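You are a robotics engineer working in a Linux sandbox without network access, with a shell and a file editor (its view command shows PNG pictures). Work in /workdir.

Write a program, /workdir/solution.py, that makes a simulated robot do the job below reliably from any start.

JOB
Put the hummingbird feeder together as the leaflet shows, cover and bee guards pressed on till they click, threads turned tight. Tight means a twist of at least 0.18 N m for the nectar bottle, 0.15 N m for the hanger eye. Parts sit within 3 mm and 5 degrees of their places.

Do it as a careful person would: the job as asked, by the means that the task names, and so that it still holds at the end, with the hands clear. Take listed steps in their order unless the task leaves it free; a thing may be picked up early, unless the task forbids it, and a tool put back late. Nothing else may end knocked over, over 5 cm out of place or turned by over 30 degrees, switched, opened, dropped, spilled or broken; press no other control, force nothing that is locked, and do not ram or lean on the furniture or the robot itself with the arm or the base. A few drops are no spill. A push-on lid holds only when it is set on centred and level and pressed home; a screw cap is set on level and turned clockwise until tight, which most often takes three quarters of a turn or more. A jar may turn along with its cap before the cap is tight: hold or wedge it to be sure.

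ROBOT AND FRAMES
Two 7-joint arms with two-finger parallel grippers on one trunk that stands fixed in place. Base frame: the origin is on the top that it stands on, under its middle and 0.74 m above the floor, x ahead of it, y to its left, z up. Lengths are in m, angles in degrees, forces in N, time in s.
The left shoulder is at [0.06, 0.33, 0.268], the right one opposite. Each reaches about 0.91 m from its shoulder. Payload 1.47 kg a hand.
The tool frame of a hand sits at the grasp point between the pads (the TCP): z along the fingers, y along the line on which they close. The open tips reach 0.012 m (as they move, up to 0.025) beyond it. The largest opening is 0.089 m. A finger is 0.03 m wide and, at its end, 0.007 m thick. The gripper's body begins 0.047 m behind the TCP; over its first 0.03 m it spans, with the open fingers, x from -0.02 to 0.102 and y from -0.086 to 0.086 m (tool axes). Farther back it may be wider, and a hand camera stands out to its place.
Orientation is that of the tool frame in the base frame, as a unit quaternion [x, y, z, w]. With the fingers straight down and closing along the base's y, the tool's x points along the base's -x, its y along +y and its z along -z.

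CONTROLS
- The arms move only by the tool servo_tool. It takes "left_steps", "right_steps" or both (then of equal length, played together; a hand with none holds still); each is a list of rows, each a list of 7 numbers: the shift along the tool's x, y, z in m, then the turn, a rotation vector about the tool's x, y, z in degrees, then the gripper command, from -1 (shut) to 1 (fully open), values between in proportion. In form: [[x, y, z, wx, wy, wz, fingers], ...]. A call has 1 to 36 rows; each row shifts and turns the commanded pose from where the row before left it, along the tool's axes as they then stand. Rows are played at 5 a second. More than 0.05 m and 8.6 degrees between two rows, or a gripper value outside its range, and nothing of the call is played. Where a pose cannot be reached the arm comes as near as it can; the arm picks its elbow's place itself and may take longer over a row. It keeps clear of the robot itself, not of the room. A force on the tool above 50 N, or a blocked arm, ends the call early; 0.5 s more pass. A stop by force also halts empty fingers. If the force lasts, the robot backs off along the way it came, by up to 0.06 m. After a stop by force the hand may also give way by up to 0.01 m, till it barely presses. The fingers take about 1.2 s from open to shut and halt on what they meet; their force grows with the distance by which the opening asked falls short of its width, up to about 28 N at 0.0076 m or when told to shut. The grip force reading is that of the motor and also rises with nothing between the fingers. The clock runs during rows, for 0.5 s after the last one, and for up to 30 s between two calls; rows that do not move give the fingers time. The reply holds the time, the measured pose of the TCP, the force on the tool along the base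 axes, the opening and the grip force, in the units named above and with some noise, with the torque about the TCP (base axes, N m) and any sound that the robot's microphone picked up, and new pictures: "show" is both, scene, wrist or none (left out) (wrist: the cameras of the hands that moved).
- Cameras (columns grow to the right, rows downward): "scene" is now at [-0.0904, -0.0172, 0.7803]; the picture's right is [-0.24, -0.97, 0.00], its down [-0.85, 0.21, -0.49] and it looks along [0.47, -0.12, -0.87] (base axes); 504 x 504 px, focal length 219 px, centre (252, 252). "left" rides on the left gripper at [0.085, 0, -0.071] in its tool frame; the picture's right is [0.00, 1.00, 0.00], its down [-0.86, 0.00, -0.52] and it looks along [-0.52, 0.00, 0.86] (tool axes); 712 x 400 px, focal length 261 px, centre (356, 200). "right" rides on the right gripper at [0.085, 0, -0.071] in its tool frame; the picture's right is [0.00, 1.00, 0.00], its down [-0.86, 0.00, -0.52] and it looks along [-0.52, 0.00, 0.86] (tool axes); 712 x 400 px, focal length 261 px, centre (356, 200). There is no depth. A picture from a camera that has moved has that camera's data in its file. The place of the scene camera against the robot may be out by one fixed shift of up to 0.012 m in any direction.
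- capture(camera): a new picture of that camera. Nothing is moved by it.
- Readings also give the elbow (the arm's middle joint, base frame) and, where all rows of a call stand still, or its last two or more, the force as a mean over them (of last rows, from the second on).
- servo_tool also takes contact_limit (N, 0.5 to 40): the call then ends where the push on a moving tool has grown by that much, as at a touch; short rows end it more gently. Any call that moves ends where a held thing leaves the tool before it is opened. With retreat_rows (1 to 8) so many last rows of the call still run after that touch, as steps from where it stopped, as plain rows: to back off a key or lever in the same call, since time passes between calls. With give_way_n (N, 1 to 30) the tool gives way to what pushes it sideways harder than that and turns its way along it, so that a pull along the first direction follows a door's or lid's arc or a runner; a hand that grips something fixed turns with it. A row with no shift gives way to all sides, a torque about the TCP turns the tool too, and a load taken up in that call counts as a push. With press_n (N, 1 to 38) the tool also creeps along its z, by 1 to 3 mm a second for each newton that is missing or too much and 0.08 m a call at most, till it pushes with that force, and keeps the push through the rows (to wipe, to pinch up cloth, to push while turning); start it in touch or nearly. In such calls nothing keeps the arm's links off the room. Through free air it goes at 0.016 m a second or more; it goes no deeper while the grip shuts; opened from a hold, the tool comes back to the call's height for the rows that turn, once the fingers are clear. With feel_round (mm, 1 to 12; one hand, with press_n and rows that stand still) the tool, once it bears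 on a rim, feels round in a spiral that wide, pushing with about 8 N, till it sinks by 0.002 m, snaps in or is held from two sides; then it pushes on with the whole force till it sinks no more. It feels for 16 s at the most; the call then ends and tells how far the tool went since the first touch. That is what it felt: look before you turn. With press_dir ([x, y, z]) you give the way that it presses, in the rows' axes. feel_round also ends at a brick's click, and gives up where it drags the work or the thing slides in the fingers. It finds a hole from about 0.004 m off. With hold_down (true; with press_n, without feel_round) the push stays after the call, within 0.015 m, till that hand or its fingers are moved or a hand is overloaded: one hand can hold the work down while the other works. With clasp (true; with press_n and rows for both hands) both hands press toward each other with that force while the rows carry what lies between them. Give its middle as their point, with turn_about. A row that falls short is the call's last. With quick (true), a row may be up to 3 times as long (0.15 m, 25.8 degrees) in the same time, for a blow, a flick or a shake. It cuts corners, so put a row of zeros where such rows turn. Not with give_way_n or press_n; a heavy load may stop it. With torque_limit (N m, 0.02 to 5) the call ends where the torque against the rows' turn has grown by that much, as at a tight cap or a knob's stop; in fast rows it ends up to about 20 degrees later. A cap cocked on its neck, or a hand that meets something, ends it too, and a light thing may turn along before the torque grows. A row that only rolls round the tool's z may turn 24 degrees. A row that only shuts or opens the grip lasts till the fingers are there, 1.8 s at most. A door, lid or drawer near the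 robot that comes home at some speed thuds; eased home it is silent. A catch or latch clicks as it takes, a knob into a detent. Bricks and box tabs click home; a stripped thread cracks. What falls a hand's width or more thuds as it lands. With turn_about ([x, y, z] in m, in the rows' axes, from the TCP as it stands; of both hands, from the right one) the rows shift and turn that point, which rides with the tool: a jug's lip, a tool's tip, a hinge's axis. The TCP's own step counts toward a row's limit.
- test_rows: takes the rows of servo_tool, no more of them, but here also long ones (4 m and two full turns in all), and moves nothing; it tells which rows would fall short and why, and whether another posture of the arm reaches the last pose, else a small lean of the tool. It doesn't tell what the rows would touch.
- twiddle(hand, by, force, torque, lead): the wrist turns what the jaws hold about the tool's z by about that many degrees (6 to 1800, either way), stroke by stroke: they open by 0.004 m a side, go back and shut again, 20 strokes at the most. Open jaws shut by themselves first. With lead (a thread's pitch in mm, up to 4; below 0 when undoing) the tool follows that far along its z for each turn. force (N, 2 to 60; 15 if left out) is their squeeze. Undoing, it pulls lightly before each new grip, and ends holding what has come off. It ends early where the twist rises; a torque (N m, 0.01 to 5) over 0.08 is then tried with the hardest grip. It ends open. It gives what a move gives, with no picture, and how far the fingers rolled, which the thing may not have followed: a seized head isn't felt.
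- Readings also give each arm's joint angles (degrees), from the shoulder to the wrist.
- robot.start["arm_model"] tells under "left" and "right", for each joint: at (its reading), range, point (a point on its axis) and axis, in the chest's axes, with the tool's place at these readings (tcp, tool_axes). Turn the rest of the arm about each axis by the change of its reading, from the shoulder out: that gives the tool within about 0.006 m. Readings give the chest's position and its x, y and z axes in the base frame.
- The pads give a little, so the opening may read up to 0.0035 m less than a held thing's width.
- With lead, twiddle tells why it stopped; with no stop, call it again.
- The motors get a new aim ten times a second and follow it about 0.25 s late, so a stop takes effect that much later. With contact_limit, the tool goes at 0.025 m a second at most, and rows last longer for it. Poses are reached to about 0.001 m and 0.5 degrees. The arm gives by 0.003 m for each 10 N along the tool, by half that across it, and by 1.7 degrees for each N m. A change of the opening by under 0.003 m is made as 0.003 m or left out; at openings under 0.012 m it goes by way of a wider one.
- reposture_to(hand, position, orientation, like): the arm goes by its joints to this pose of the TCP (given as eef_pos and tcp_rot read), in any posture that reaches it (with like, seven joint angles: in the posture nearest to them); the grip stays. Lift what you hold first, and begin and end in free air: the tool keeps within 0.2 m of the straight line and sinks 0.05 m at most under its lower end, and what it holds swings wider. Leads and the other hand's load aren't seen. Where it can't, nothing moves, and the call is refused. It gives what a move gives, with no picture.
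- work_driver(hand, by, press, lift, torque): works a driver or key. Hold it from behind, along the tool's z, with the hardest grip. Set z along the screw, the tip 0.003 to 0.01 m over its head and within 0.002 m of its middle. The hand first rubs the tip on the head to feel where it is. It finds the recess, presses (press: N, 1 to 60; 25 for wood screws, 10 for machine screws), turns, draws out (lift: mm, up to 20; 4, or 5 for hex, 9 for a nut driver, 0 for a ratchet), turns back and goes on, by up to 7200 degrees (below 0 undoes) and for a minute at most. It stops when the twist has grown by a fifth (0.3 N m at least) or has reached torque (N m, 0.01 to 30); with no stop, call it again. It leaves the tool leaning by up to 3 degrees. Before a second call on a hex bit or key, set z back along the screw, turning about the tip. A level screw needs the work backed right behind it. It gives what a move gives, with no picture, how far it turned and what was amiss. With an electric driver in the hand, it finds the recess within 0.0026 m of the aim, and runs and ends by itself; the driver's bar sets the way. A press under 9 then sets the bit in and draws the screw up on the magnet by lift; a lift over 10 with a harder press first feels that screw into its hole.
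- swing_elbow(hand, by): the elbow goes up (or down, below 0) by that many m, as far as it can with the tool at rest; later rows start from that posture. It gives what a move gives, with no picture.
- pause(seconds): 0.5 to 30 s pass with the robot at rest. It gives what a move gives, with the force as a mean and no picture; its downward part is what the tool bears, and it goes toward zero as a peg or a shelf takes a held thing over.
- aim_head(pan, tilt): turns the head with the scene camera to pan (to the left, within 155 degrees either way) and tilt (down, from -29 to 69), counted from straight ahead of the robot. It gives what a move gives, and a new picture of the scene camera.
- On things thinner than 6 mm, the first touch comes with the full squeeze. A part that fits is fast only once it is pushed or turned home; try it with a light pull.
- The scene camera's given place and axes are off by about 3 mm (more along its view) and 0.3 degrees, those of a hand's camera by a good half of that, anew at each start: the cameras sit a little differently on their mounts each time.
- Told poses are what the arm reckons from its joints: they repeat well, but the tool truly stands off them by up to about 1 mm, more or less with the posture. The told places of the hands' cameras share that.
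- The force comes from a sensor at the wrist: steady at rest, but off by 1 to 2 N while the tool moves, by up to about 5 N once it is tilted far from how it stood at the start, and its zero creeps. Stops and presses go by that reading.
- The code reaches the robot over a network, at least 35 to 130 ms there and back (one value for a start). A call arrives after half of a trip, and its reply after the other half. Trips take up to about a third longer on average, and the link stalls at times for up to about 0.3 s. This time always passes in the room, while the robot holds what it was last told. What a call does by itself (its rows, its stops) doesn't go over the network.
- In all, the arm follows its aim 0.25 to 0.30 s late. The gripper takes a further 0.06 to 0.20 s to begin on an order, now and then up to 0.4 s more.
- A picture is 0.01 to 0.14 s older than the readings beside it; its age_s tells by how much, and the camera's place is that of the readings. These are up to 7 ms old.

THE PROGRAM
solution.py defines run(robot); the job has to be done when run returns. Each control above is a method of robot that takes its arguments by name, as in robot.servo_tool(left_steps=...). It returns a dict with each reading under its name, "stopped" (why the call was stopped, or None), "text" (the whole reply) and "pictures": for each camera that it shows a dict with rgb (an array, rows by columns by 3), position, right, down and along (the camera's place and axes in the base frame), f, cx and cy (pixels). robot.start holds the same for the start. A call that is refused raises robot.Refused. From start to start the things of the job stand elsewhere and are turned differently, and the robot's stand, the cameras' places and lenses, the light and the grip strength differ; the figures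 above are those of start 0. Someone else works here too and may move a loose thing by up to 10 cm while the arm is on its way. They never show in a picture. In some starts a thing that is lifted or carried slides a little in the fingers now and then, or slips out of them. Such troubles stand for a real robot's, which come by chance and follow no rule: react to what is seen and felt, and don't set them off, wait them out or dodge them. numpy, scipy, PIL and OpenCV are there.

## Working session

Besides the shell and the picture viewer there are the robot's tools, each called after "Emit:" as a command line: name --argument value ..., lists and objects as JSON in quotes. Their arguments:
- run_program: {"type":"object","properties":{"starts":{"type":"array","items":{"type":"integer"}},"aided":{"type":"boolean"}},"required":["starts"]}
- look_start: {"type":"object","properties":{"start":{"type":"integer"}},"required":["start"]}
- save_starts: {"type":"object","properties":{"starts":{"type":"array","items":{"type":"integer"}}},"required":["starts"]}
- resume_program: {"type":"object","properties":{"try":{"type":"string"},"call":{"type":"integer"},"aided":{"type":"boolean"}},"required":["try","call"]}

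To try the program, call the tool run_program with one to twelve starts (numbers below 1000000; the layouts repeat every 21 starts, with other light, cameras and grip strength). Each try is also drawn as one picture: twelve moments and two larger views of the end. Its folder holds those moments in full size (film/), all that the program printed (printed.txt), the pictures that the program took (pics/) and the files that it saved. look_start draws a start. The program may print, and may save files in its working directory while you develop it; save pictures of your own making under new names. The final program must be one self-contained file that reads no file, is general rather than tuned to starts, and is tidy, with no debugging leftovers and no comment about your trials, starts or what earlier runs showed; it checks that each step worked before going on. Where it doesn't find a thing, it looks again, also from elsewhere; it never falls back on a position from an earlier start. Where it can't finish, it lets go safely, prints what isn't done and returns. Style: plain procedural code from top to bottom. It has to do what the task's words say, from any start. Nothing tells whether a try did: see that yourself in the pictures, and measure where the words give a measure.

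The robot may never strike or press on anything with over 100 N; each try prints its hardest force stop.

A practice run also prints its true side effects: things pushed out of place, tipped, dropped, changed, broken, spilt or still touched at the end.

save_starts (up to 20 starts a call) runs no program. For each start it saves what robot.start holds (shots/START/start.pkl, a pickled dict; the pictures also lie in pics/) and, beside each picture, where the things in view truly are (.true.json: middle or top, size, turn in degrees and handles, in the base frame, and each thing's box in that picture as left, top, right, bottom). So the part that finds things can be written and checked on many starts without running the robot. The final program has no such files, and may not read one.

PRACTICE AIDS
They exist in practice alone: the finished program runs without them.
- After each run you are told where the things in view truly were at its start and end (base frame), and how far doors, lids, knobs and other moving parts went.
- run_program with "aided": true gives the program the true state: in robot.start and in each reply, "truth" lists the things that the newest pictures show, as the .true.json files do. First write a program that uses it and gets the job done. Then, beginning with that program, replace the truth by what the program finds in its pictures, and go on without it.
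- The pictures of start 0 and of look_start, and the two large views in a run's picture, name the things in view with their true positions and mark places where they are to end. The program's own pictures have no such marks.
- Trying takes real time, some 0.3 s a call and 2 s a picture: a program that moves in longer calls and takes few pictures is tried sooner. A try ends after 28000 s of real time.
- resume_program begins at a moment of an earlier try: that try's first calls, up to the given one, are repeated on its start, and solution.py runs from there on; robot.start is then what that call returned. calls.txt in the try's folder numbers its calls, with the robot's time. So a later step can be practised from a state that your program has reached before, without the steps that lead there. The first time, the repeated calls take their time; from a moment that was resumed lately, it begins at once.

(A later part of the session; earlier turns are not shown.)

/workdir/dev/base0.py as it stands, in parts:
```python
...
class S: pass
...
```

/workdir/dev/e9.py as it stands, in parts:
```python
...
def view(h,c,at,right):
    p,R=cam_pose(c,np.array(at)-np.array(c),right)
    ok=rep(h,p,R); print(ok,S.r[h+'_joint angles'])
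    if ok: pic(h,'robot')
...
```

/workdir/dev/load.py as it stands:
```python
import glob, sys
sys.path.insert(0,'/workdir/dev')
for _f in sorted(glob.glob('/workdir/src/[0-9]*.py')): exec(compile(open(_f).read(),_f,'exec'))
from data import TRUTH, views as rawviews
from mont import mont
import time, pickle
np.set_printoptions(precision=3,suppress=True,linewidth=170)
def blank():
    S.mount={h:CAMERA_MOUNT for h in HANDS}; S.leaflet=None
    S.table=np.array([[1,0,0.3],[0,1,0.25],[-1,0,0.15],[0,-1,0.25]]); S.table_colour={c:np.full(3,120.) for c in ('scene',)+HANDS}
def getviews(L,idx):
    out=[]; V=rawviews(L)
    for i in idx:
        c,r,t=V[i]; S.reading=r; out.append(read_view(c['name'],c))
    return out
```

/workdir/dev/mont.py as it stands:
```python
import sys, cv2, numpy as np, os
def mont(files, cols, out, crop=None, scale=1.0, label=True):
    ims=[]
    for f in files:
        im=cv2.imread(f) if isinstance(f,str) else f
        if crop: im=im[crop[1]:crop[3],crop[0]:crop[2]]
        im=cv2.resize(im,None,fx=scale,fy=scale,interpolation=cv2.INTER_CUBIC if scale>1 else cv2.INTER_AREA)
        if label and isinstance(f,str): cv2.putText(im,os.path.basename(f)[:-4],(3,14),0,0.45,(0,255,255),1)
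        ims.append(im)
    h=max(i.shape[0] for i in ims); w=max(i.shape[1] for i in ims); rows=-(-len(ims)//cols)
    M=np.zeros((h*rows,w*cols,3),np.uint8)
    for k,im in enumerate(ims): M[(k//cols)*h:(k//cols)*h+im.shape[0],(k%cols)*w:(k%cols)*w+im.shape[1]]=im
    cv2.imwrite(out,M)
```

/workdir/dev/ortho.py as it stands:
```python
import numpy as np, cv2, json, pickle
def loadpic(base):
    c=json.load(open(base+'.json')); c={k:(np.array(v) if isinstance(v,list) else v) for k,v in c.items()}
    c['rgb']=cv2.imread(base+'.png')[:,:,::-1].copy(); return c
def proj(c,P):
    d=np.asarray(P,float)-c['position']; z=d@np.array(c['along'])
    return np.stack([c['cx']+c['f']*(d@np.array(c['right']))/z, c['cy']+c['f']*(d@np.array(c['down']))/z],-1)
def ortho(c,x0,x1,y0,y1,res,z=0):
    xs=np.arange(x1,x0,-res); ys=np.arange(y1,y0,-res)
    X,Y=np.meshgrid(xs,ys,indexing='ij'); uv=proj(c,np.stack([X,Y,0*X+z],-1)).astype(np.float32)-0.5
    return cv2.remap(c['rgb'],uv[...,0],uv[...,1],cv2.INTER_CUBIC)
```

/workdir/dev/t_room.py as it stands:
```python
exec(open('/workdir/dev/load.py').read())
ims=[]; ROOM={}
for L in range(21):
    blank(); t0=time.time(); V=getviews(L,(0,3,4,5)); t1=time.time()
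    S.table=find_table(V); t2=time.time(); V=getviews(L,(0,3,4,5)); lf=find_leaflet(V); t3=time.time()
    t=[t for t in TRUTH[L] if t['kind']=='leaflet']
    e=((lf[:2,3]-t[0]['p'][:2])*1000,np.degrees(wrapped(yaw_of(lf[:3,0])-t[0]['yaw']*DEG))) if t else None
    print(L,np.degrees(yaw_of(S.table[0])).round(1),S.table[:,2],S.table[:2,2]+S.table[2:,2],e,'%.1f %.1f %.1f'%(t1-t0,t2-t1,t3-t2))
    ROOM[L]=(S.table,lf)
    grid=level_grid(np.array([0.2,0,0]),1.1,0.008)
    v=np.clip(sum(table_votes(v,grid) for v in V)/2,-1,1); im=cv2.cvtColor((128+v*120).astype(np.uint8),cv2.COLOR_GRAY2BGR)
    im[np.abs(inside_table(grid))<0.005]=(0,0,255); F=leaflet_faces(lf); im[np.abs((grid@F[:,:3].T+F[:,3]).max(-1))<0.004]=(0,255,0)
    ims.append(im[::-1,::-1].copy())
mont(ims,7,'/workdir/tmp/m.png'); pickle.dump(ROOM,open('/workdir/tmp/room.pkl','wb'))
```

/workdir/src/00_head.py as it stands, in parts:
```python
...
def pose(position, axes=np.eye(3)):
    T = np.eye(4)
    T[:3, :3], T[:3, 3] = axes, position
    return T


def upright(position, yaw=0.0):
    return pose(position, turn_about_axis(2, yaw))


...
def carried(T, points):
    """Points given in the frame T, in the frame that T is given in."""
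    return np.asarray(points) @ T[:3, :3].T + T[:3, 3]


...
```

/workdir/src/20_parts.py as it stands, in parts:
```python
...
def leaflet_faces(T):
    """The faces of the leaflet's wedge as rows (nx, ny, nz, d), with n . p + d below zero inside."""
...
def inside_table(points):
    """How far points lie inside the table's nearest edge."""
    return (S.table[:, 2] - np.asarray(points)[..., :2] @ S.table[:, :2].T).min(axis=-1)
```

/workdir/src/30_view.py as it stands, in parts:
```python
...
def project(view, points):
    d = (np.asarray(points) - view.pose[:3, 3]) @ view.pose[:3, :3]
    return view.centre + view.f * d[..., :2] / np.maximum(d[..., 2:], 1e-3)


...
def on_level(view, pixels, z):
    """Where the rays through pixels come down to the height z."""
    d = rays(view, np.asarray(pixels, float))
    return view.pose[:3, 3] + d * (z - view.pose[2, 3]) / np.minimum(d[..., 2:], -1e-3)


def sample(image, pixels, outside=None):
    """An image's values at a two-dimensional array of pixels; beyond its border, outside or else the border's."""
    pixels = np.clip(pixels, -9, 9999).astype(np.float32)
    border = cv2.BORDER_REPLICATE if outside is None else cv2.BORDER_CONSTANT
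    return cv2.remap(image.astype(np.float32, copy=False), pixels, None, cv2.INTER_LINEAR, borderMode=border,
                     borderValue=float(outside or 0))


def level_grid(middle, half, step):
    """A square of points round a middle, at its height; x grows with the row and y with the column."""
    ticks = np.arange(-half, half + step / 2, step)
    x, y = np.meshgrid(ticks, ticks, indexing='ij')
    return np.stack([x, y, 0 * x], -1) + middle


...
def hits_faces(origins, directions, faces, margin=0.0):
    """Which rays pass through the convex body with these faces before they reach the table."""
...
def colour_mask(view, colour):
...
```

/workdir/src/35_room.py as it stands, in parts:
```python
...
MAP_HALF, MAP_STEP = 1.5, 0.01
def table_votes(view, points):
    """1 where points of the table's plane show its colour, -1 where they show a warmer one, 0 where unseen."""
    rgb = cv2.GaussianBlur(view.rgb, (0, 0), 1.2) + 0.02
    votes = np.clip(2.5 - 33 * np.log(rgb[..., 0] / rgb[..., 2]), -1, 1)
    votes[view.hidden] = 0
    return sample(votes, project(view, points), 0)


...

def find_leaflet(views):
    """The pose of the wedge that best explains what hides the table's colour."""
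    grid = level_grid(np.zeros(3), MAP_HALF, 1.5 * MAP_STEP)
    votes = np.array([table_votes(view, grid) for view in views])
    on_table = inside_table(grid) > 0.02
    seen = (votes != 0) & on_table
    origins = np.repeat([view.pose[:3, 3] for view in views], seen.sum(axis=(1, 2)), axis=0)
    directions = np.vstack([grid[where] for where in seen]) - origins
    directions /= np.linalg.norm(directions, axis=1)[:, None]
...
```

View /workdir/tmp/m.png

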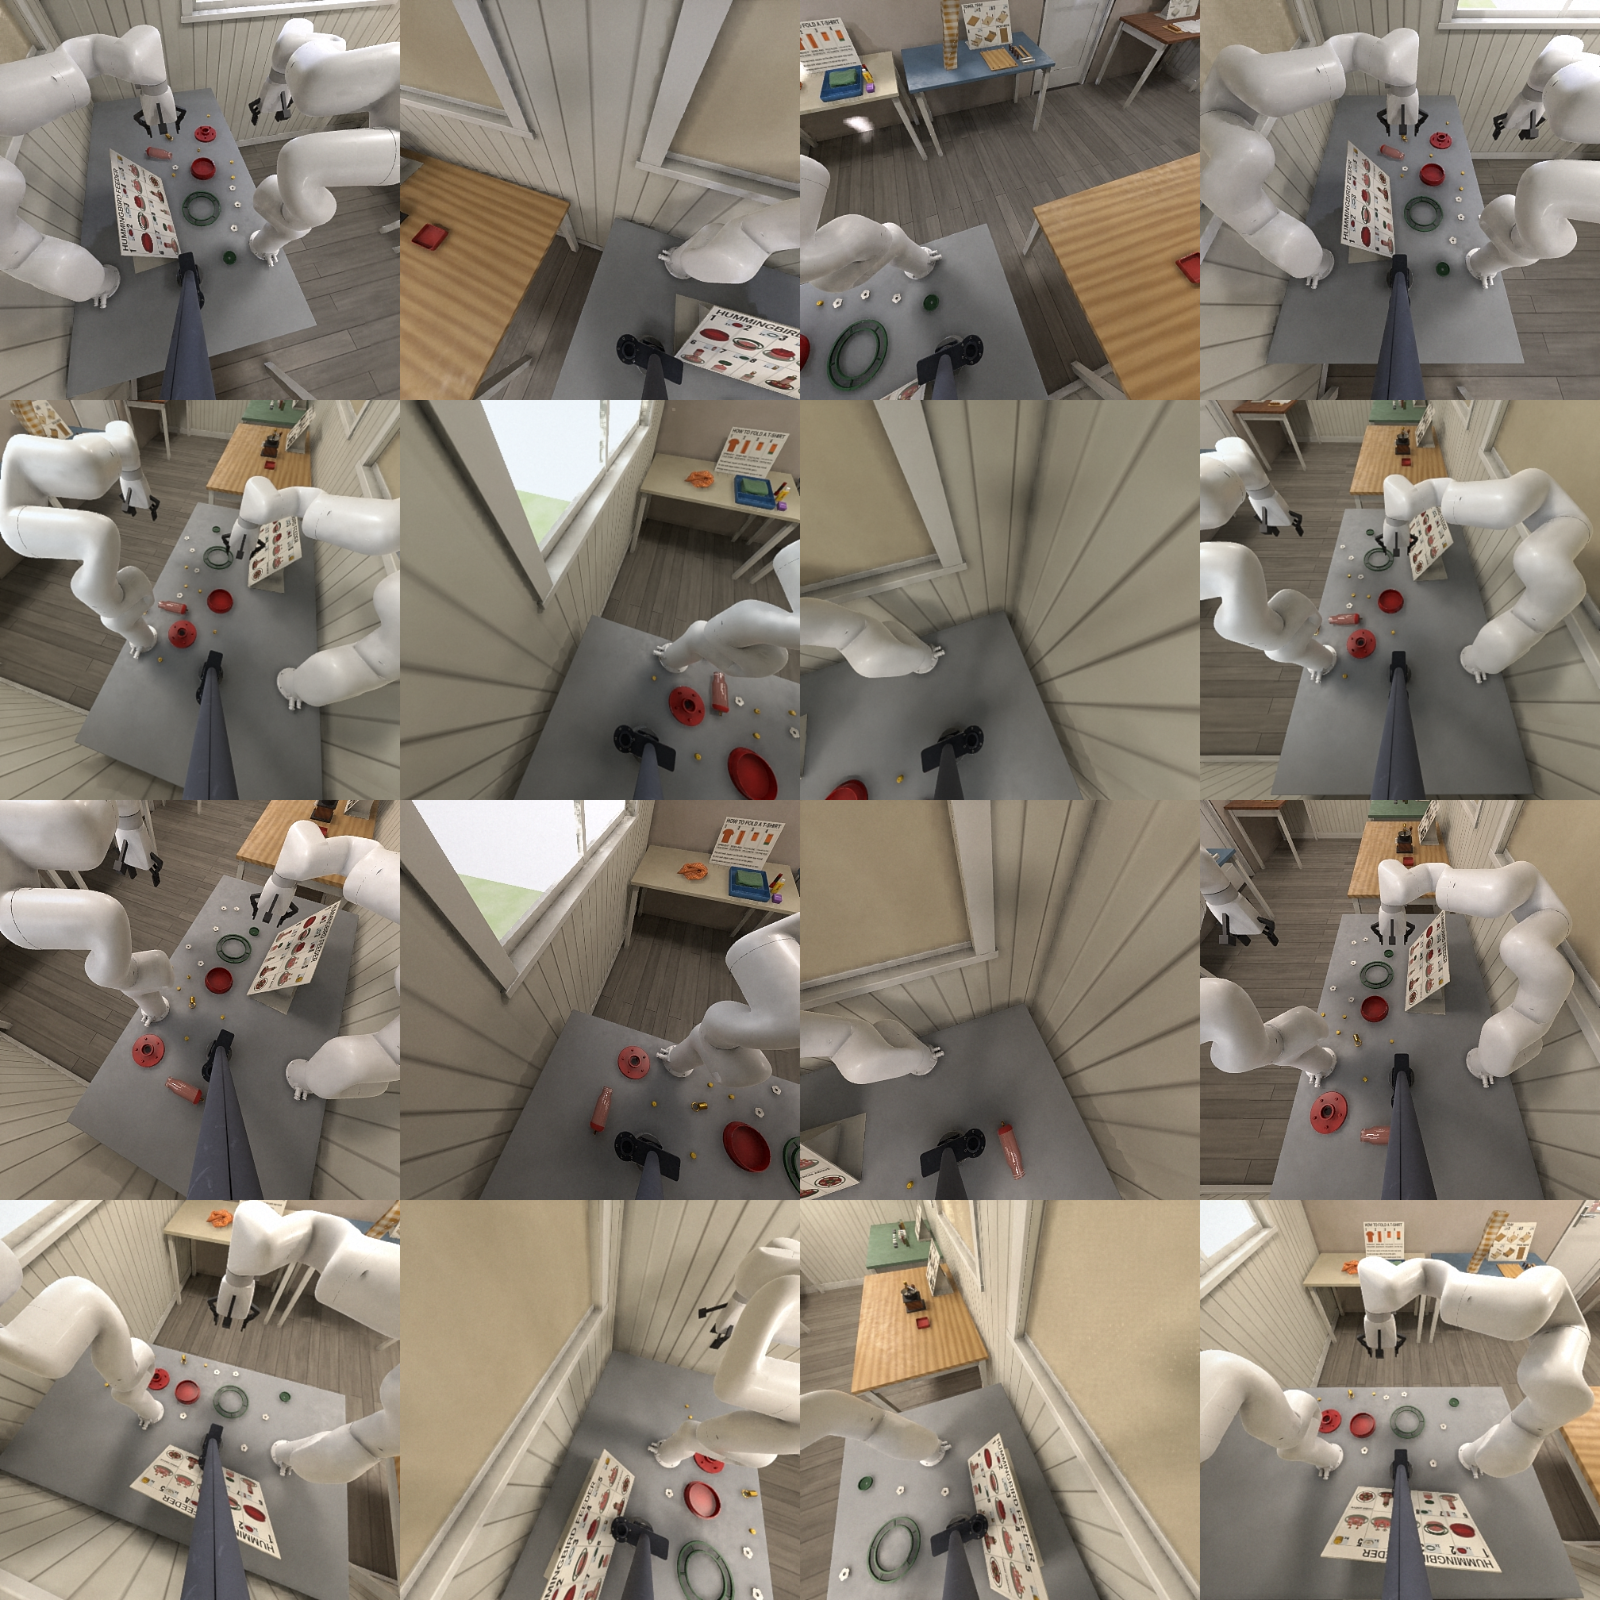

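```bash
cd /workdir; cat > dev/t_show.py <<'E'
exec(open('/workdir/dev/load.py').read())
ims=[]
for L in map(int,sys.argv[1].split(',')):
    V=rawviews(L); row=[]
    for i in map(int,sys.argv[2].split(',')):
        im=np.array(V[i][0]['rgb'])[...,::-1]
        row.append(cv2.resize(im,(int(im.shape[1]*300/im.shape[0]),300),interpolation=cv2.INTER_AREA))
    ims.append(np.hstack(row))
cv2.imwrite('/workdir/tmp/m.png',np.vstack(ims))
E
python dev/t_show.py 1,5,15,17 0,4,6,8
```

```text
(no output)
```

View /workdir/tmp/m.png

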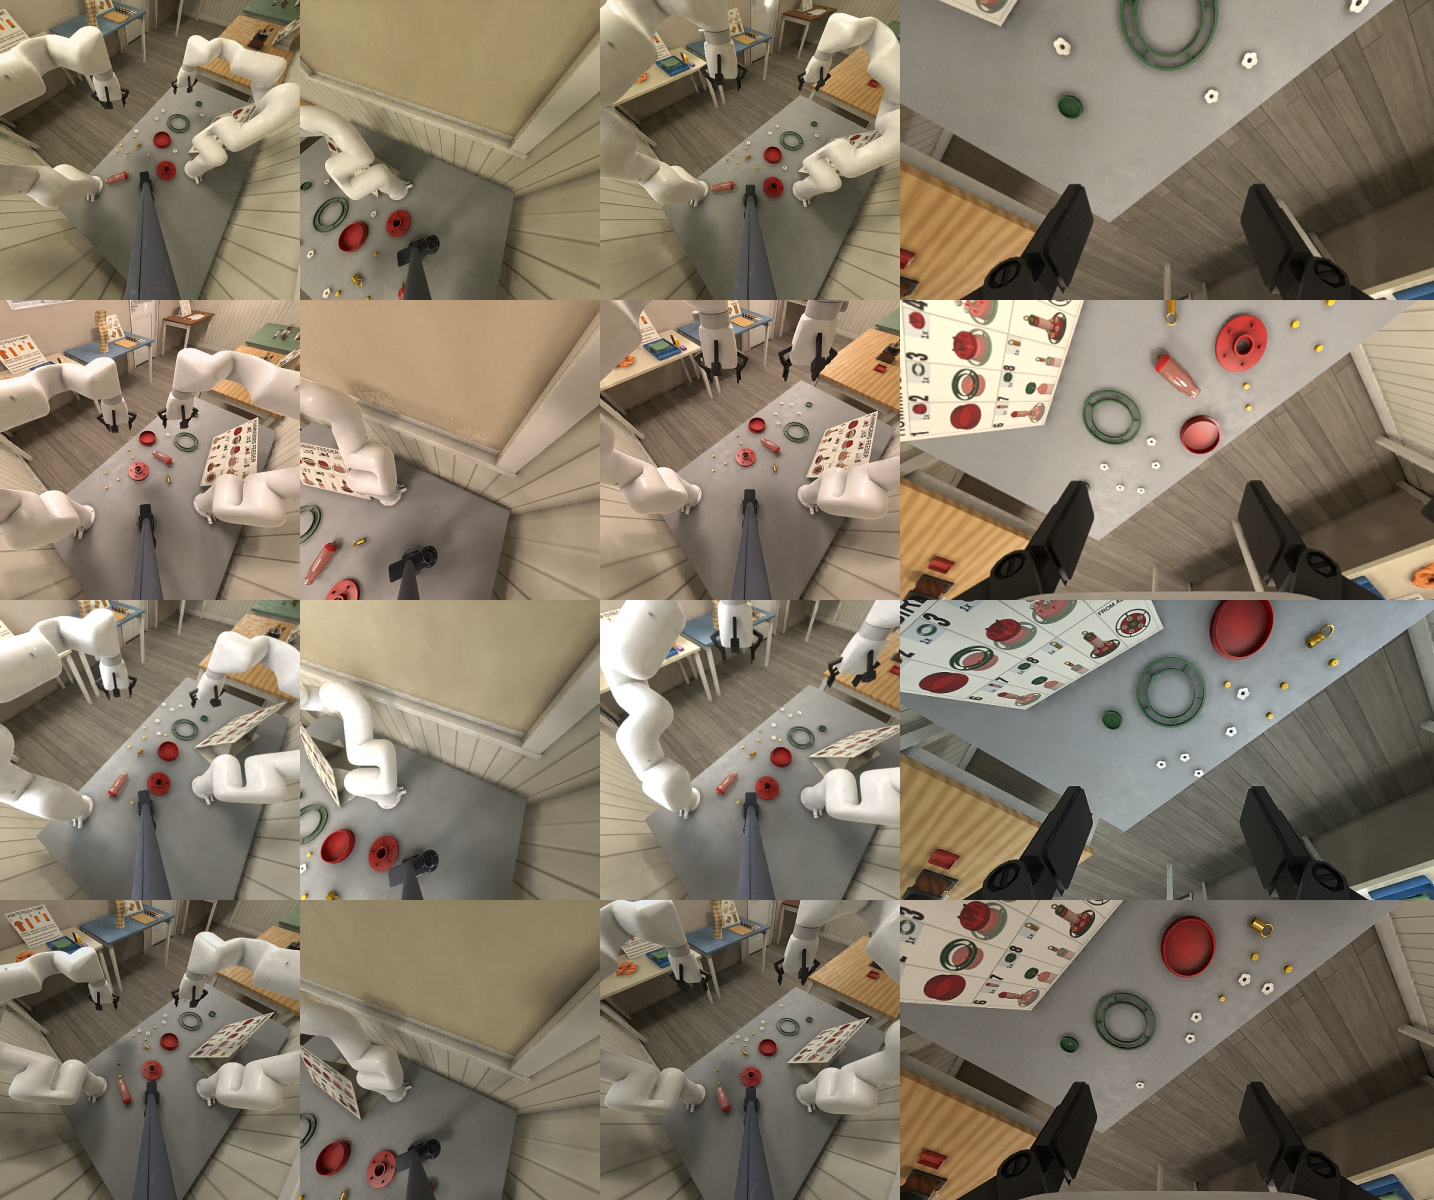

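```bash
cd /workdir; cat > dev/t_paper.py <<'E'
exec(open('/workdir/dev/load.py').read())
ROOM=pickle.load(open('/workdir/tmp/room.pkl','rb'))
for L in range(21):
    t=[t for t in TRUTH[L] if t['kind']=='leaflet']
    if not t: continue
    blank(); S.table=ROOM[L][0]; getviews(L,(0,1,2)); V=getviews(L,(0,6,7,8)); T=upright(np.r_[t[0]['p'][:2],0],t[0]['yaw']*DEG)
    s=''
    for v in V:
        u,w=np.meshgrid(np.linspace(-.2,.2,60),np.linspace(0.05,.95,40))
        P=carried(T,np.stack([u,-0.0965+w*0.1525,w*0.265],-1)); px=project(v,P)
        ok=(sample(~v.hidden,px,0)>0.99)&(((P-v.pose[:3,3])@v.pose[:3,2])>0.02)
        rgb=cv2.GaussianBlur(v.rgb,(0,0),0.8); c=sample(rgb,px)[ok]
        g=level_grid(np.zeros(3),1.2,0.01); px=project(v,g); d=g-v.pose[:3,3]; d/=np.linalg.norm(d,axis=-1,keepdims=True)
        ok=(sample(~v.hidden,px,0)>0.99)&(inside_table(g)>0.02)&~hits_faces(v.pose[:3,3],d,leaflet_faces(T),0.02)&(d@v.pose[:3,2]>0.1)
        tb=sample(rgb,px)[ok]; tb=tb[tb.max(1)<1.3*tb.min(1)]
        if len(c)>200:
            c=c[c[:,2]>np.percentile(c[:,2],55)]
            s+=' | %s P lum %.2f w %.2f T lum95 %.2f w95 %.2f'%(v.camera[0],np.median(c.mean(1)),np.median(np.log(c[:,0]/c[:,2])),np.percentile(tb.mean(1),97),np.percentile(np.log(tb[:,0]/tb[:,2]),95))
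    print(L,s)
E
python dev/t_paper.py
```

```text
0  | s P lum 1.74 w 0.07 T lum95 1.41 w95 0.02 | s P lum 1.64 w 0.07 T lum95 1.39 w95 0.02 | l P lum 1.48 w 0.09 T lum95 1.35 w95 0.03 | r P lum 1.40 w 0.14 T lum95 1.30 w95 0.03
1  | s P lum 1.62 w 0.04 T lum95 1.43 w95 0.04 | s P lum 1.62 w 0.04 T lum95 1.47 w95 0.04 | l P lum 1.46 w 0.07 T lum95 1.14 w95 0.01
2  | s P lum 1.77 w 0.09 T lum95 1.51 w95 0.02 | s P lum 1.77 w 0.09 T lum95 1.51 w95 0.02 | l P lum 1.49 w 0.08 T lum95 1.17 w95 0.02 | r P lum 1.55 w 0.08 T lum95 1.29 w95 0.02
3  | s P lum 1.63 w 0.08 T lum95 1.27 w95 0.03 | s P lum 1.63 w 0.08 T lum95 1.26 w95 0.03 | l P lum 1.64 w 0.08 T lum95 1.12 w95 0.03 | r P lum 1.71 w 0.09 T lum95 1.21 w95 0.04
4  | s P lum 1.59 w 0.08 T lum95 1.45 w95 0.03 | s P lum 1.72 w 0.08 T lum95 1.53 w95 0.03 | l P lum 1.37 w 0.09 T lum95 1.13 w95 0.02 | r P lum 1.33 w 0.09 T lum95 1.15 w95 0.01
5  | s P lum 1.64 w 0.04 T lum95 1.37 w95 0.03 | s P lum 1.54 w 0.05 T lum95 1.38 w95 0.03 | l P lum 1.41 w 0.07 T lum95 1.18 w95 0.02 | r P lum 1.36 w 0.03 T lum95 1.12 w95 0.01
6  | s P lum 1.86 w 0.07 T lum95 1.49 w95 0.03 | s P lum 2.02 w 0.07 T lum95 1.58 w95 0.02 | l P lum 1.48 w 0.08 T lum95 1.10 w95 0.02 | r P lum 1.45 w 0.07 T lum95 1.14 w95 0.02
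7  | s P lum 1.88 w 0.10 T lum95 1.47 w95 0.05 | s P lum 1.92 w 0.10 T lum95 1.48 w95 0.04 | r P lum 1.39 w 0.09 T lum95 1.14 w95 0.02
8  | s P lum 1.78 w 0.06 T lum95 1.52 w95 0.02 | s P lum 1.83 w 0.06 T lum95 1.54 w95 0.02 | l P lum 1.55 w 0.06 T lum95 1.16 w95 0.02 | r P lum 1.38 w 0.06 T lum95 1.13 w95 0.01
9  | s P lum 1.75 w 0.09 T lum95 1.42 w95 0.03 | s P lum 1.78 w 0.08 T lum95 1.44 w95 0.03 | l P lum 1.43 w 0.09 T lum95 1.16 w95 0.03 | r P lum 1.51 w 0.08 T lum95 1.27 w95 0.02
10  | s P lum 1.76 w 0.09 T lum95 1.50 w95 0.03 | s P lum 1.78 w 0.09 T lum95 1.52 w95 0.03 | l P lum 1.45 w 0.08 T lum95 1.10 w95 0.02 | r P lum 1.31 w 0.07 T lum95 1.10 w95 0.01
11  | s P lum 1.66 w 0.07 T lum95 1.35 w95 0.02 | s P lum 1.70 w 0.08 T lum95 1.36 w95 0.03 | l P lum 1.43 w 0.08 T lum95 1.18 w95 0.03 | r P lum 1.49 w 0.08 T lum95 1.17 w95 0.02
13  | s P lum 1.95 w 0.09 T lum95 1.54 w95 0.04 | s P lum 1.92 w 0.08 T lum95 1.54 w95 0.04 | l P lum 1.54 w 0.09 T lum95 1.16 w95 0.03 | r P lum 1.38 w -0.04 T lum95 1.13 w95 0.03
14  | s P lum 1.88 w 0.05 T lum95 1.65 w95 0.03 | s P lum 1.78 w 0.05 T lum95 1.55 w95 0.02 | l P lum 1.43 w 0.06 T lum95 1.18 w95 0.02 | r P lum 0.82 w 0.18 T lum95 1.34 w95 0.04
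15  | s P lum 1.67 w 0.09 T lum95 1.55 w95 0.03 | s P lum 1.75 w 0.09 T lum95 1.56 w95 0.03 | l P lum 1.40 w 0.09 T lum95 1.15 w95 0.02 | r P lum 1.32 w 0.09 T lum95 1.13 w95 0.01
17  | s P lum 1.71 w 0.06 T lum95 1.42 w95 0.02 | s P lum 1.79 w 0.06 T lum95 1.51 w95 0.02 | r P lum 1.42 w 0.07 T lum95 1.16 w95 0.01
18  | s P lum 1.71 w 0.05 T lum95 1.42 w95 0.03 | s P lum 1.72 w 0.05 T lum95 1.44 w95 0.03 | l P lum 1.51 w 0.07 T lum95 1.18 w95 0.02 | r P lum 1.42 w 0.07 T lum95 1.17 w95 0.01
19  | s P lum 1.94 w 0.09 T lum95 1.58 w95 0.03 | s P lum 1.96 w 0.09 T lum95 1.67 w95 0.03 | l P lum 1.41 w 0.11 T lum95 1.17 w95 0.02 | r P lum 1.37 w 0.10 T lum95 1.16 w95 0.01
20  | s P lum 1.70 w 0.07 T lum95 1.50 w95 0.02 | s P lum 1.77 w 0.07 T lum95 1.52 w95 0.02 | r P lum 1.41 w 0.08 T lum95 1.15 w95 0.02
```

```bash
cd /workdir; python - <<'E'
s=open('src/35_room.py').read()
i=s.index('def find_leaflet')
s=s[:i]+'''def paper_votes(view, points):
    """1 where printed paper hides points of the table, -1 where the plain table shows, 0 where neither does."""
    rgb = cv2.GaussianBlur(view.rgb, (0, 0), 0.8) + 0.02
    light, warmth, window = rgb.mean(axis=2), np.log(rgb[..., 0] / rgb[..., 2]), np.ones((5, 5))
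    even = cv2.dilate(light, window) < 1.12 * cv2.erode(light, window)
    paper = (light > 1.25) & (warmth > 0.03) & (warmth < 0.2)
    paper = cv2.morphologyEx(paper.astype(np.uint8), cv2.MORPH_CLOSE, np.ones((9, 9))) > 0
    votes = np.where(paper, 1., -1. * (even & (np.abs(warmth) < 0.05) & ((light < 1.25) | (warmth < 0.02))))
    votes[view.hidden] = 0
    return sample(votes, project(view, points), 0)


def find_leaflet(views):
    """The pose of the wedge that covers most of the paper and least of the plain table in the pictures."""
    grid = level_grid(np.zeros(3), MAP_HALF, 1.5 * MAP_STEP)
    votes = np.array([paper_votes(view, grid) for view in views]) * (inside_table(grid) > 0.02)
    seen = votes != 0
    origins = np.repeat([view.pose[:3, 3] for view in views], seen.sum(axis=(1, 2)), axis=0)
    directions = np.vstack([grid[where] for where in seen]) - origins
    directions /= np.linalg.norm(directions, axis=1)[:, None]
    gains = votes[seen]

    def gain(x, step=1):
        T = upright([x[0], x[1], 0], x[2])
        covered = hits_faces(origins[::step], directions[::step], leaflet_faces(T))
        in_front = (origins[::step] - T[:3, 3]) @ T[:3, :3] @ [0, -LEAFLET[2], LEAFLET[1] + LEAFLET_RIDGE] > 0
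        return np.where(in_front, gains[::step], np.minimum(gains[::step], 0.3))[covered].sum()

    papered = ndimage.uniform_filter(np.maximum(votes, 0).sum(axis=0), 13)[::3, ::3]
    places = grid[::3, ::3][papered > 0.3 * papered.max()]
    places = places[::1 + len(places) // 80]
    starts = sorted((np.r_[p[:2], yaw] for p in places for yaw in np.arange(0, 360, 20) * DEG),
                    key=lambda x: -gain(x, 23))
    fits = []
    for x in starts[:8]:
        for size, step in ((4, 7), (2, 7), (1, 3), (0.4, 1)):
            moves = np.vstack([np.zeros(3), np.eye(3), -np.eye(3)]) * [0.01, 0.01, 2 * DEG] * size
            for _ in range(12):
                move = max(moves, key=lambda m: gain(x + m, step))
                x = x + move
                if not move.any():
                    break
        fits.append(x)
    x = max(fits, key=gain)
    return upright([x[0], x[1], 0], x[2])


'''
open('src/35_room.py','w').write(s)
s=open('dev/t_room.py').read()
s=s.replace("V=getviews(L,(0,3,4,5)); lf=","V=getviews(L,(0,1,2,3,4,5,6,7,8)); lf=").replace("v=np.clip(sum(table_votes(v,grid) for v in V)/2,-1,1)","v=np.clip(sum(paper_votes(v,grid) for v in V)/3,-1,1)")
open('dev/t_room.py','w').write(s)
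E
python dev/t_room.py
```

```text
0 0.0 [1.245 0.435 0.245 0.405] [1.49 0.84] (array([ 4., -1.]), np.float64(-0.19999999999998755)) 0.1 0.2 1.4
1 45.0 [0.355 0.385 0.475 1.095] [0.83 1.48] (array([ 147., -250.]), np.float64(-24.000000000000007)) 0.0 0.2 0.8
2 0.0 [1.145 0.415 0.345 0.425] [1.49 0.84] (array([6., 8.]), np.float64(-0.200000000000013)) 0.0 0.2 1.0
3 45.0 [0.585 0.305 0.255 1.175] [0.84 1.48] (array([-2., -3.]), np.float64(0.19999999999991122)) 0.0 0.2 1.9
4 45.0 [0.395 0.455 0.435 1.035] [0.83 1.49] (array([ 2., -8.]), np.float64(0.8000000000000012)) 0.0 0.2 1.4
5 45.0 [0.465 0.345 0.385 1.165] [0.85 1.51] (array([ 5., -6.]), np.float64(1.1999999999999762)) 0.0 0.2 1.8
6 45.0 [0.405 0.405 0.425 1.085] [0.83 1.49] (array([ 7., -3.]), np.float64(-2.5444437451708134e-14)) 0.0 0.2 1.1
7 45.0 [0.355 0.395 0.485 1.085] [0.84 1.48] (array([ 6., -4.]), np.float64(0.19999999999998755)) 0.0 0.2 1.6
8 0.0 [1.145 0.405 0.345 0.435] [1.49 0.84] (array([ 2., -2.]), np.float64(1.6000000000000023)) 0.0 0.2 1.4
9 0.0 [1.125 0.395 0.355 0.435] [1.48 0.83] (array([ 9., -4.]), np.float64(-0.5999999999999881)) 0.0 0.2 1.4
10 0.0 [1.045 0.395 0.445 0.435] [1.49 0.83] (array([12., -6.]), np.float64(2.5444437451708134e-14)) 0.0 0.2 0.9
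11 0.0 [1.225 0.435 0.255 0.405] [1.48 0.84] (array([-0., -4.]), np.float64(0.19999999999998755)) 0.0 0.2 1.1
12 0.0 [0.455 0.895 0.395 0.605] [0.85 1.5 ] None 0.0 0.2 1.0
13 45.0 [0.455 0.385 0.385 1.105] [0.84 1.49] (array([ 6., -6.]), np.float64(1.7999999999999898)) 0.0 0.2 1.2
14 45.0 [0.445 0.345 0.395 1.155] [0.84 1.5 ] (array([5., 1.]), np.float64(0.9999999999999887)) 0.0 0.2 1.0
15 45.0 [0.355 0.385 0.485 1.095] [0.84 1.48] (array([ 3., 14.]), np.float64(2.7999999999999785)) 0.0 0.2 1.0
16 0.0 [0.405 0.495 0.435 0.945] [0.84 1.44] None 0.0 0.2 0.9
17 45.0 [0.445 0.395 0.385 1.095] [0.83 1.49] (array([ 8., -3.]), np.float64(-0.9999999999999887)) 0.0 0.2 1.2
18 45.0 [0.465 0.395 0.385 1.105] [0.85 1.5 ] (array([ 4., -2.]), np.float64(1.9999999999999774)) 0.0 0.2 1.1
19 45.8 [0.455 0.405 0.385 1.075] [0.84 1.48] (array([4., 3.]), np.float64(1.7999999999999898)) 0.0 0.2 1.3
20 45.0 [0.355 0.405 0.485 1.095] [0.84 1.5 ] (array([-4., -5.]), np.float64(2.800000000000004)) 0.0 0.2 1.0
```

```bash
cd /workdir; cat dev/fing.py; cat dev/meas.py; cat dev/base0.py | head -120
```

```text
import sys; sys.path.insert(0,'dev')
from meas import *
NOM=dict(position=np.array([0.085,0,-0.071]),right=np.array([0,1.,0]),down=np.array([-0.85627,0,-0.51653]),along=np.array([-0.51653,0,0.85627]),f=261.2,cx=356,cy=200)
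# g: pad y, pad tip z, pad back x, finger top x, finger tip z, finger outer y, 
G0=np.array([44.6,12.0,-14.5,15.0,11.7,52.0, 0,0])
def edges(g):
    py,pz,bx,tx,tz,oy,s1,s2=g
    segs=[((11,py,pz),(-11,py,pz),12),((bx,py,8),(bx+s1,py,-21),14),((tx,51,tz),(tx,47.5,tz),5),((tx,oy,9),(tx,oy+s2,-3),8)]
    A,T=[],[]
    for sy in (1,-1):
        for a,b,n in segs:
            a,b=np.array(a)*[1,sy,1]/1000,np.array(b)*[1,sy,1]/1000
            if sy<0: a,b=b,a
            A.append(np.linspace(a,b,n)); T.append(np.tile(b-a,(n,1)))
    return np.vstack(A),np.vstack(T)
def normals(cam,A,T):
    u=proj(cam,A); t=proj(cam,A+T*0.01)-u; t/=np.linalg.norm(t,axis=1)[:,None]
    return u,np.column_stack([-t[:,1],t[:,0]])
def measure(rgb,cam,g,w):
    A,T=edges(g); u,n=normals(cam,A,T)
    k=len(u)//2; flip=np.ones(len(u)); flip[26:39]=-1; flip[k+26:]=-1
    gray=rgb.astype(np.float32).mean(2)
    s=np.arange(-w,w+0.01,0.25); n=n*flip[:,None]
    tt=np.column_stack([n[:,1],-n[:,0]]); prof=0
    for d in (-1,0,1):
        X=(u[:,None]+d*tt[:,None]+s[None,:,None]*n[:,None]-0.5).astype(np.float32)
        prof=prof+cv2.remap(gray,X[...,0],X[...,1],cv2.INTER_CUBIC)/3
    d=ndi.gaussian_filter1d(prof,2.5,axis=1,order=1); i=np.clip(d.argmax(1),1,len(s)-2); r=np.arange(len(u))
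    a,b,c=d[r,i-1],d[r,i],d[r,i+1]; off=s[i]+0.25*np.clip(0.5*(a-c)/(a-2*b+c-1e-9),-1,1)
    return u+off[:,None]*n,n,b>1.0
def res(e,g,m):
    A,T=edges(g); u,n0=normals(adj(NOM,e[:6]),A,T); n0*=np.sign((n0*m[1]).sum(1))[:,None]
    return np.r_[(((m[0]-u)*n0).sum(1)-e[6])*m[2],e[:3]/0.0017*0.15,e[3:6]/0.002*0.15,e[6]/0.3*0.15]
def fit(rgb,g,e=None):
    ws=(10,5,3) if e is None else (3,)
    e=np.zeros(7) if e is None else e
    for w in ws:
        m=measure(rgb,adj(NOM,e[:6]),g,w)
        e=least_squares(res,e,args=(g,m),loss='cauchy',f_scale=0.3 if w<6 else 1.5,x_scale=[1e-3]*6+[1]).x
    return e,m
if __name__=='__main__':
    ims=[loadpic(f'shots/{s}/pics/000_{h}')['rgb'] for s in range(40) for h in ('left','right')]
    g=G0.copy(); E=[None]*80
    for it in range(4):
        F=[fit(im,g,e) for im,e in zip(ims,E)]; E=[f[0] for f in F]
        # Gauss-Newton on g with the per-picture parameters eliminated
        H=np.eye(8)*0.05; b=0.05*(G0-g)
        for e,m in F:
            r=res(e,g,m); w=1/np.sqrt(1+(r/0.3)**2); w[-7:]=1
            Je=np.column_stack([(res(e+np.eye(7)[k]*1e-6,g,m)-r)/1e-6 for k in range(7)])*w[:,None]
            Jg=np.column_stack([(res(e,g+np.eye(8)[k]*1e-3,m)-r)/1e-3 for k in range(8)])*w[:,None]
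            Pj=Jg-Je@np.linalg.lstsq(Je,Jg,rcond=None)[0]; H+=Pj.T@Pj; b-=Pj.T@(r*w)
        g=g+np.linalg.solve(H,b); EE=np.array(E)
        print(g,'rms',np.median([np.median(np.abs(res(e,g,m)[:-7])) for e,m in F]),'mean',EE.mean(0)*1000,'sd',EE.std(0)*1000)
    np.save('tmp/g.npy',g)
    print(np.array(E)[:6]*1000)
    for n in ['004','022','029','046','051','070']: print(fit(loadpic(D+n+'_left')['rgb'],g)[0]*1000)
    import pickle
    K=[]
    for s in range(40):
        st=pickle.load(open(f'shots/{s}/start.pkl','rb'))
        for h in ('left','right'):
            p=st['pictures'][h]; R=Rot.from_quat(st[h+'_tcp_rot']).as_matrix(); K.append(R.T@(np.array(p['position'])-st[h+'_eef_pos'])*1000)
    K=np.array(K); print(K.mean(0),K.std(0),K[28]); 
    A=np.array([NOM['right'],NOM['down'],NOM['along']]).T
    X=np.array(E)[:,:3]@A.T*1000; print(np.corrcoef(X.T,K.T)[:3,3:], X.std(0))
import sys; sys.path.insert(0,'dev')
from ortho import *; from mont import *
from scipy.optimize import least_squares
from scipy.spatial.transform import Rotation as Rot
from scipy import ndimage as ndi
np.set_printoptions(precision=2,suppress=True,linewidth=150)
D='runs/005_start14/pics/'
def adj(c,e):
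    A=np.array([c['right'],c['down'],c['along']]).T
    A2=A@Rot.from_rotvec(e[3:6]).as_matrix()
    d=dict(c); d.update(position=c['position']+A@e[:3],right=A2[:,0],down=A2[:,1],along=A2[:,2]); 
    if len(e)>6: d['f']=c['f']*(1+e[6])
    return d
def dot(c,P,rad,lim=42):
    res=0.0001; half=0.008
    o=ortho(c,P[0]-half,P[0]+half,P[1]-half,P[1]+half,res,P[2]).astype(np.float32)
    g=o[...,0]-o[...,2]
    inner=ndi.gaussian_filter(g,rad/res*0.35)
    ring=np.min([ndi.shift(inner,1.7*rad/res*np.array([np.cos(a),np.sin(a)]),order=1) for a in np.arange(8)*np.pi/4],0)
    L=ring-inner
    n=L.shape[0]; yy,xx=np.mgrid[:n,:L.shape[1]]
    L[np.hypot(yy-n/2,xx-n/2)>lim]=-1e9
    i,j=np.unravel_index(L.argmax(),L.shape)
    w=np.clip(inner[i,j]+0.6*L[i,j]-g,0,None)*(np.hypot(yy-i,xx-j)<1.6*rad/res)
    i,j=(w*yy).sum()/w.sum(),(w*xx).sum()/w.sum()
    return proj(c,[P[0]+half-i*res,P[1]+half-j*res,P[2]])
if __name__=='__main__':
    obs=[]; pts=[]
    for n in ['039','041','046','051']:
        c=loadpic(D+n+'_left'); obs.append((c,0,dot(c,[0.381-0.001,0.192+0.001,0.014],0.0012)))
    pts.append([0.381,0.192,0.014])
    a0=np.radians(23.8)
    for k in range(5):
        a=a0+k*2*np.pi/5; P=np.array([0.248+0.046*np.cos(a),-0.124+0.046*np.sin(a),0.035]); pts.append(P)
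        for n in ['063','065','070','075']:
            c=loadpic(D+n+'_left'); uv=proj(c,P)
            if uv[1]>8: obs.append((c,k+1,dot(c,P,0.0018,55)))
    def f(x):
        P=x[6:].reshape(-1,3)
        return np.concatenate([proj(adj(c,x[:6]),P[k])-uv for c,k,uv in obs]+[x[:3]/0.002*0.3,x[3:6]/0.003*0.3,[(P[0,2]-0.014)/0.0003]])
    r=least_squares(f,np.r_[np.zeros(6),np.ravel(pts)],loss='soft_l1',f_scale=0.5,x_scale=0.001)
    print(r.x[:3]*1000,np.degrees(r.x[3:6])); P=r.x[6:].reshape(-1,3); print(P*1000); print(f(r.x)[:-7].reshape(-1,2).T)
    ctr=P[1:].mean(0); print(ctr*1000,np.linalg.norm(P[1:]-ctr,axis=1)*1000,np.degrees(np.arctan2(*(P[1:]-ctr)[:,1::-1].T)))
    np.save('tmp/e14.npy',r.x)
import numpy as np, cv2, time, os, sys
from scipy.spatial.transform import Rotation as Rot

def pose(r, h):
    return np.array(r[h+'_eef_pos'], float), Rot.from_quat(r[h+'_tcp_rot']).as_matrix()

def down(yaw):
    # tool z down; yaw = direction of tool x in the base frame (deg)
    c, s = np.cos(np.radians(yaw)), np.sin(np.radians(yaw))
    x = np.array([c, s, 0.]); z = np.array([0, 0, -1.])
    return np.column_stack([x, np.cross(z, x), z])

def rows_to(p, R, p1, R1, g, step=0.045, turn=8.0):
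    rv = Rot.from_matrix(R.T @ R1).as_rotvec()
    n = int(max(1, np.ceil(np.linalg.norm(p1-p)/step), np.ceil(np.degrees(np.linalg.norm(rv))/turn)))
    rows = []
    for i in range(n):
        Ri = R @ Rot.from_rotvec(rv*i/n).as_matrix()
        rows.append([*(Ri.T @ (p1-p)/n), *np.degrees(rv/n), g])
    return [[float(v) for v in r] for r in rows]

class S: pass

def init(robot):
    S.robot = robot; S.r = robot.start; S.g = {'left': 1., 'right': 1.}

def move(h, p1, R1=None, g=None, step=0.045, turn=8.0, **kw):
    p, R = pose(S.r, h)
    if R1 is None: R1 = R
    if g is not None: S.g[h] = g
    rows = rows_to(p, R, np.array(p1, float), R1, S.g[h], step, turn)
    while rows:
        S.r = S.robot.servo_tool(**{h+'_steps': rows[:36]}, **kw)
        rows = rows[36:]
        if S.r['stopped']:
            break
    return S.r

CAMP = np.array([0.085, 0, -0.071])
def cam_pose(c, along, right):
    along = np.array(along, float); along /= np.linalg.norm(along)
    right = np.array(right, float); right -= along*(right@along); right /= np.linalg.norm(right)
    dn = np.cross(along, right)
    Z = -0.5165*dn + 0.8562*along; Z /= np.linalg.norm(Z)
    R = np.column_stack([np.cross(right, Z), right, Z])
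    return np.array(c) - R @ CAMP, R
```

```bash
cd /workdir
cat > dev/t_mask.py <<'E'
exec(open('/workdir/dev/load.py').read())
ROOM=pickle.load(open('/workdir/tmp/room.pkl','rb'))
ims=[]
for L in map(int,sys.argv[1].split(',')):
    blank(); S.table,S.leaflet=ROOM[L]; getviews(L,(0,1,2)); row=[]
    for v in getviews(L,map(int,sys.argv[2].split(','))):
        im=np.clip(v.rgb[...,::-1]*110,0,255).astype(np.uint8).copy(); im[v.hidden]//=2
        px=np.stack(np.meshgrid(np.arange(im.shape[1]),np.arange(im.shape[0])),-1); on=(inside_table(on_level(v,px,0.01))>0.0)&~v.hidden
        for c,col in (('red',(0,0,255)),('green',(0,255,0)),('yellow',(0,255,255)),('white',(255,0,255))): im[colour_mask(v,c)&on]=col
        row.append(im[50:450] if v.camera=='scene' else im)
    ims.append(np.hstack(row))
cv2.imwrite('/workdir/tmp/m.png',np.vstack(ims))
E
python dev/t_mask.py 0,5,10,15 6,7,8
```

```text
(no output)
```

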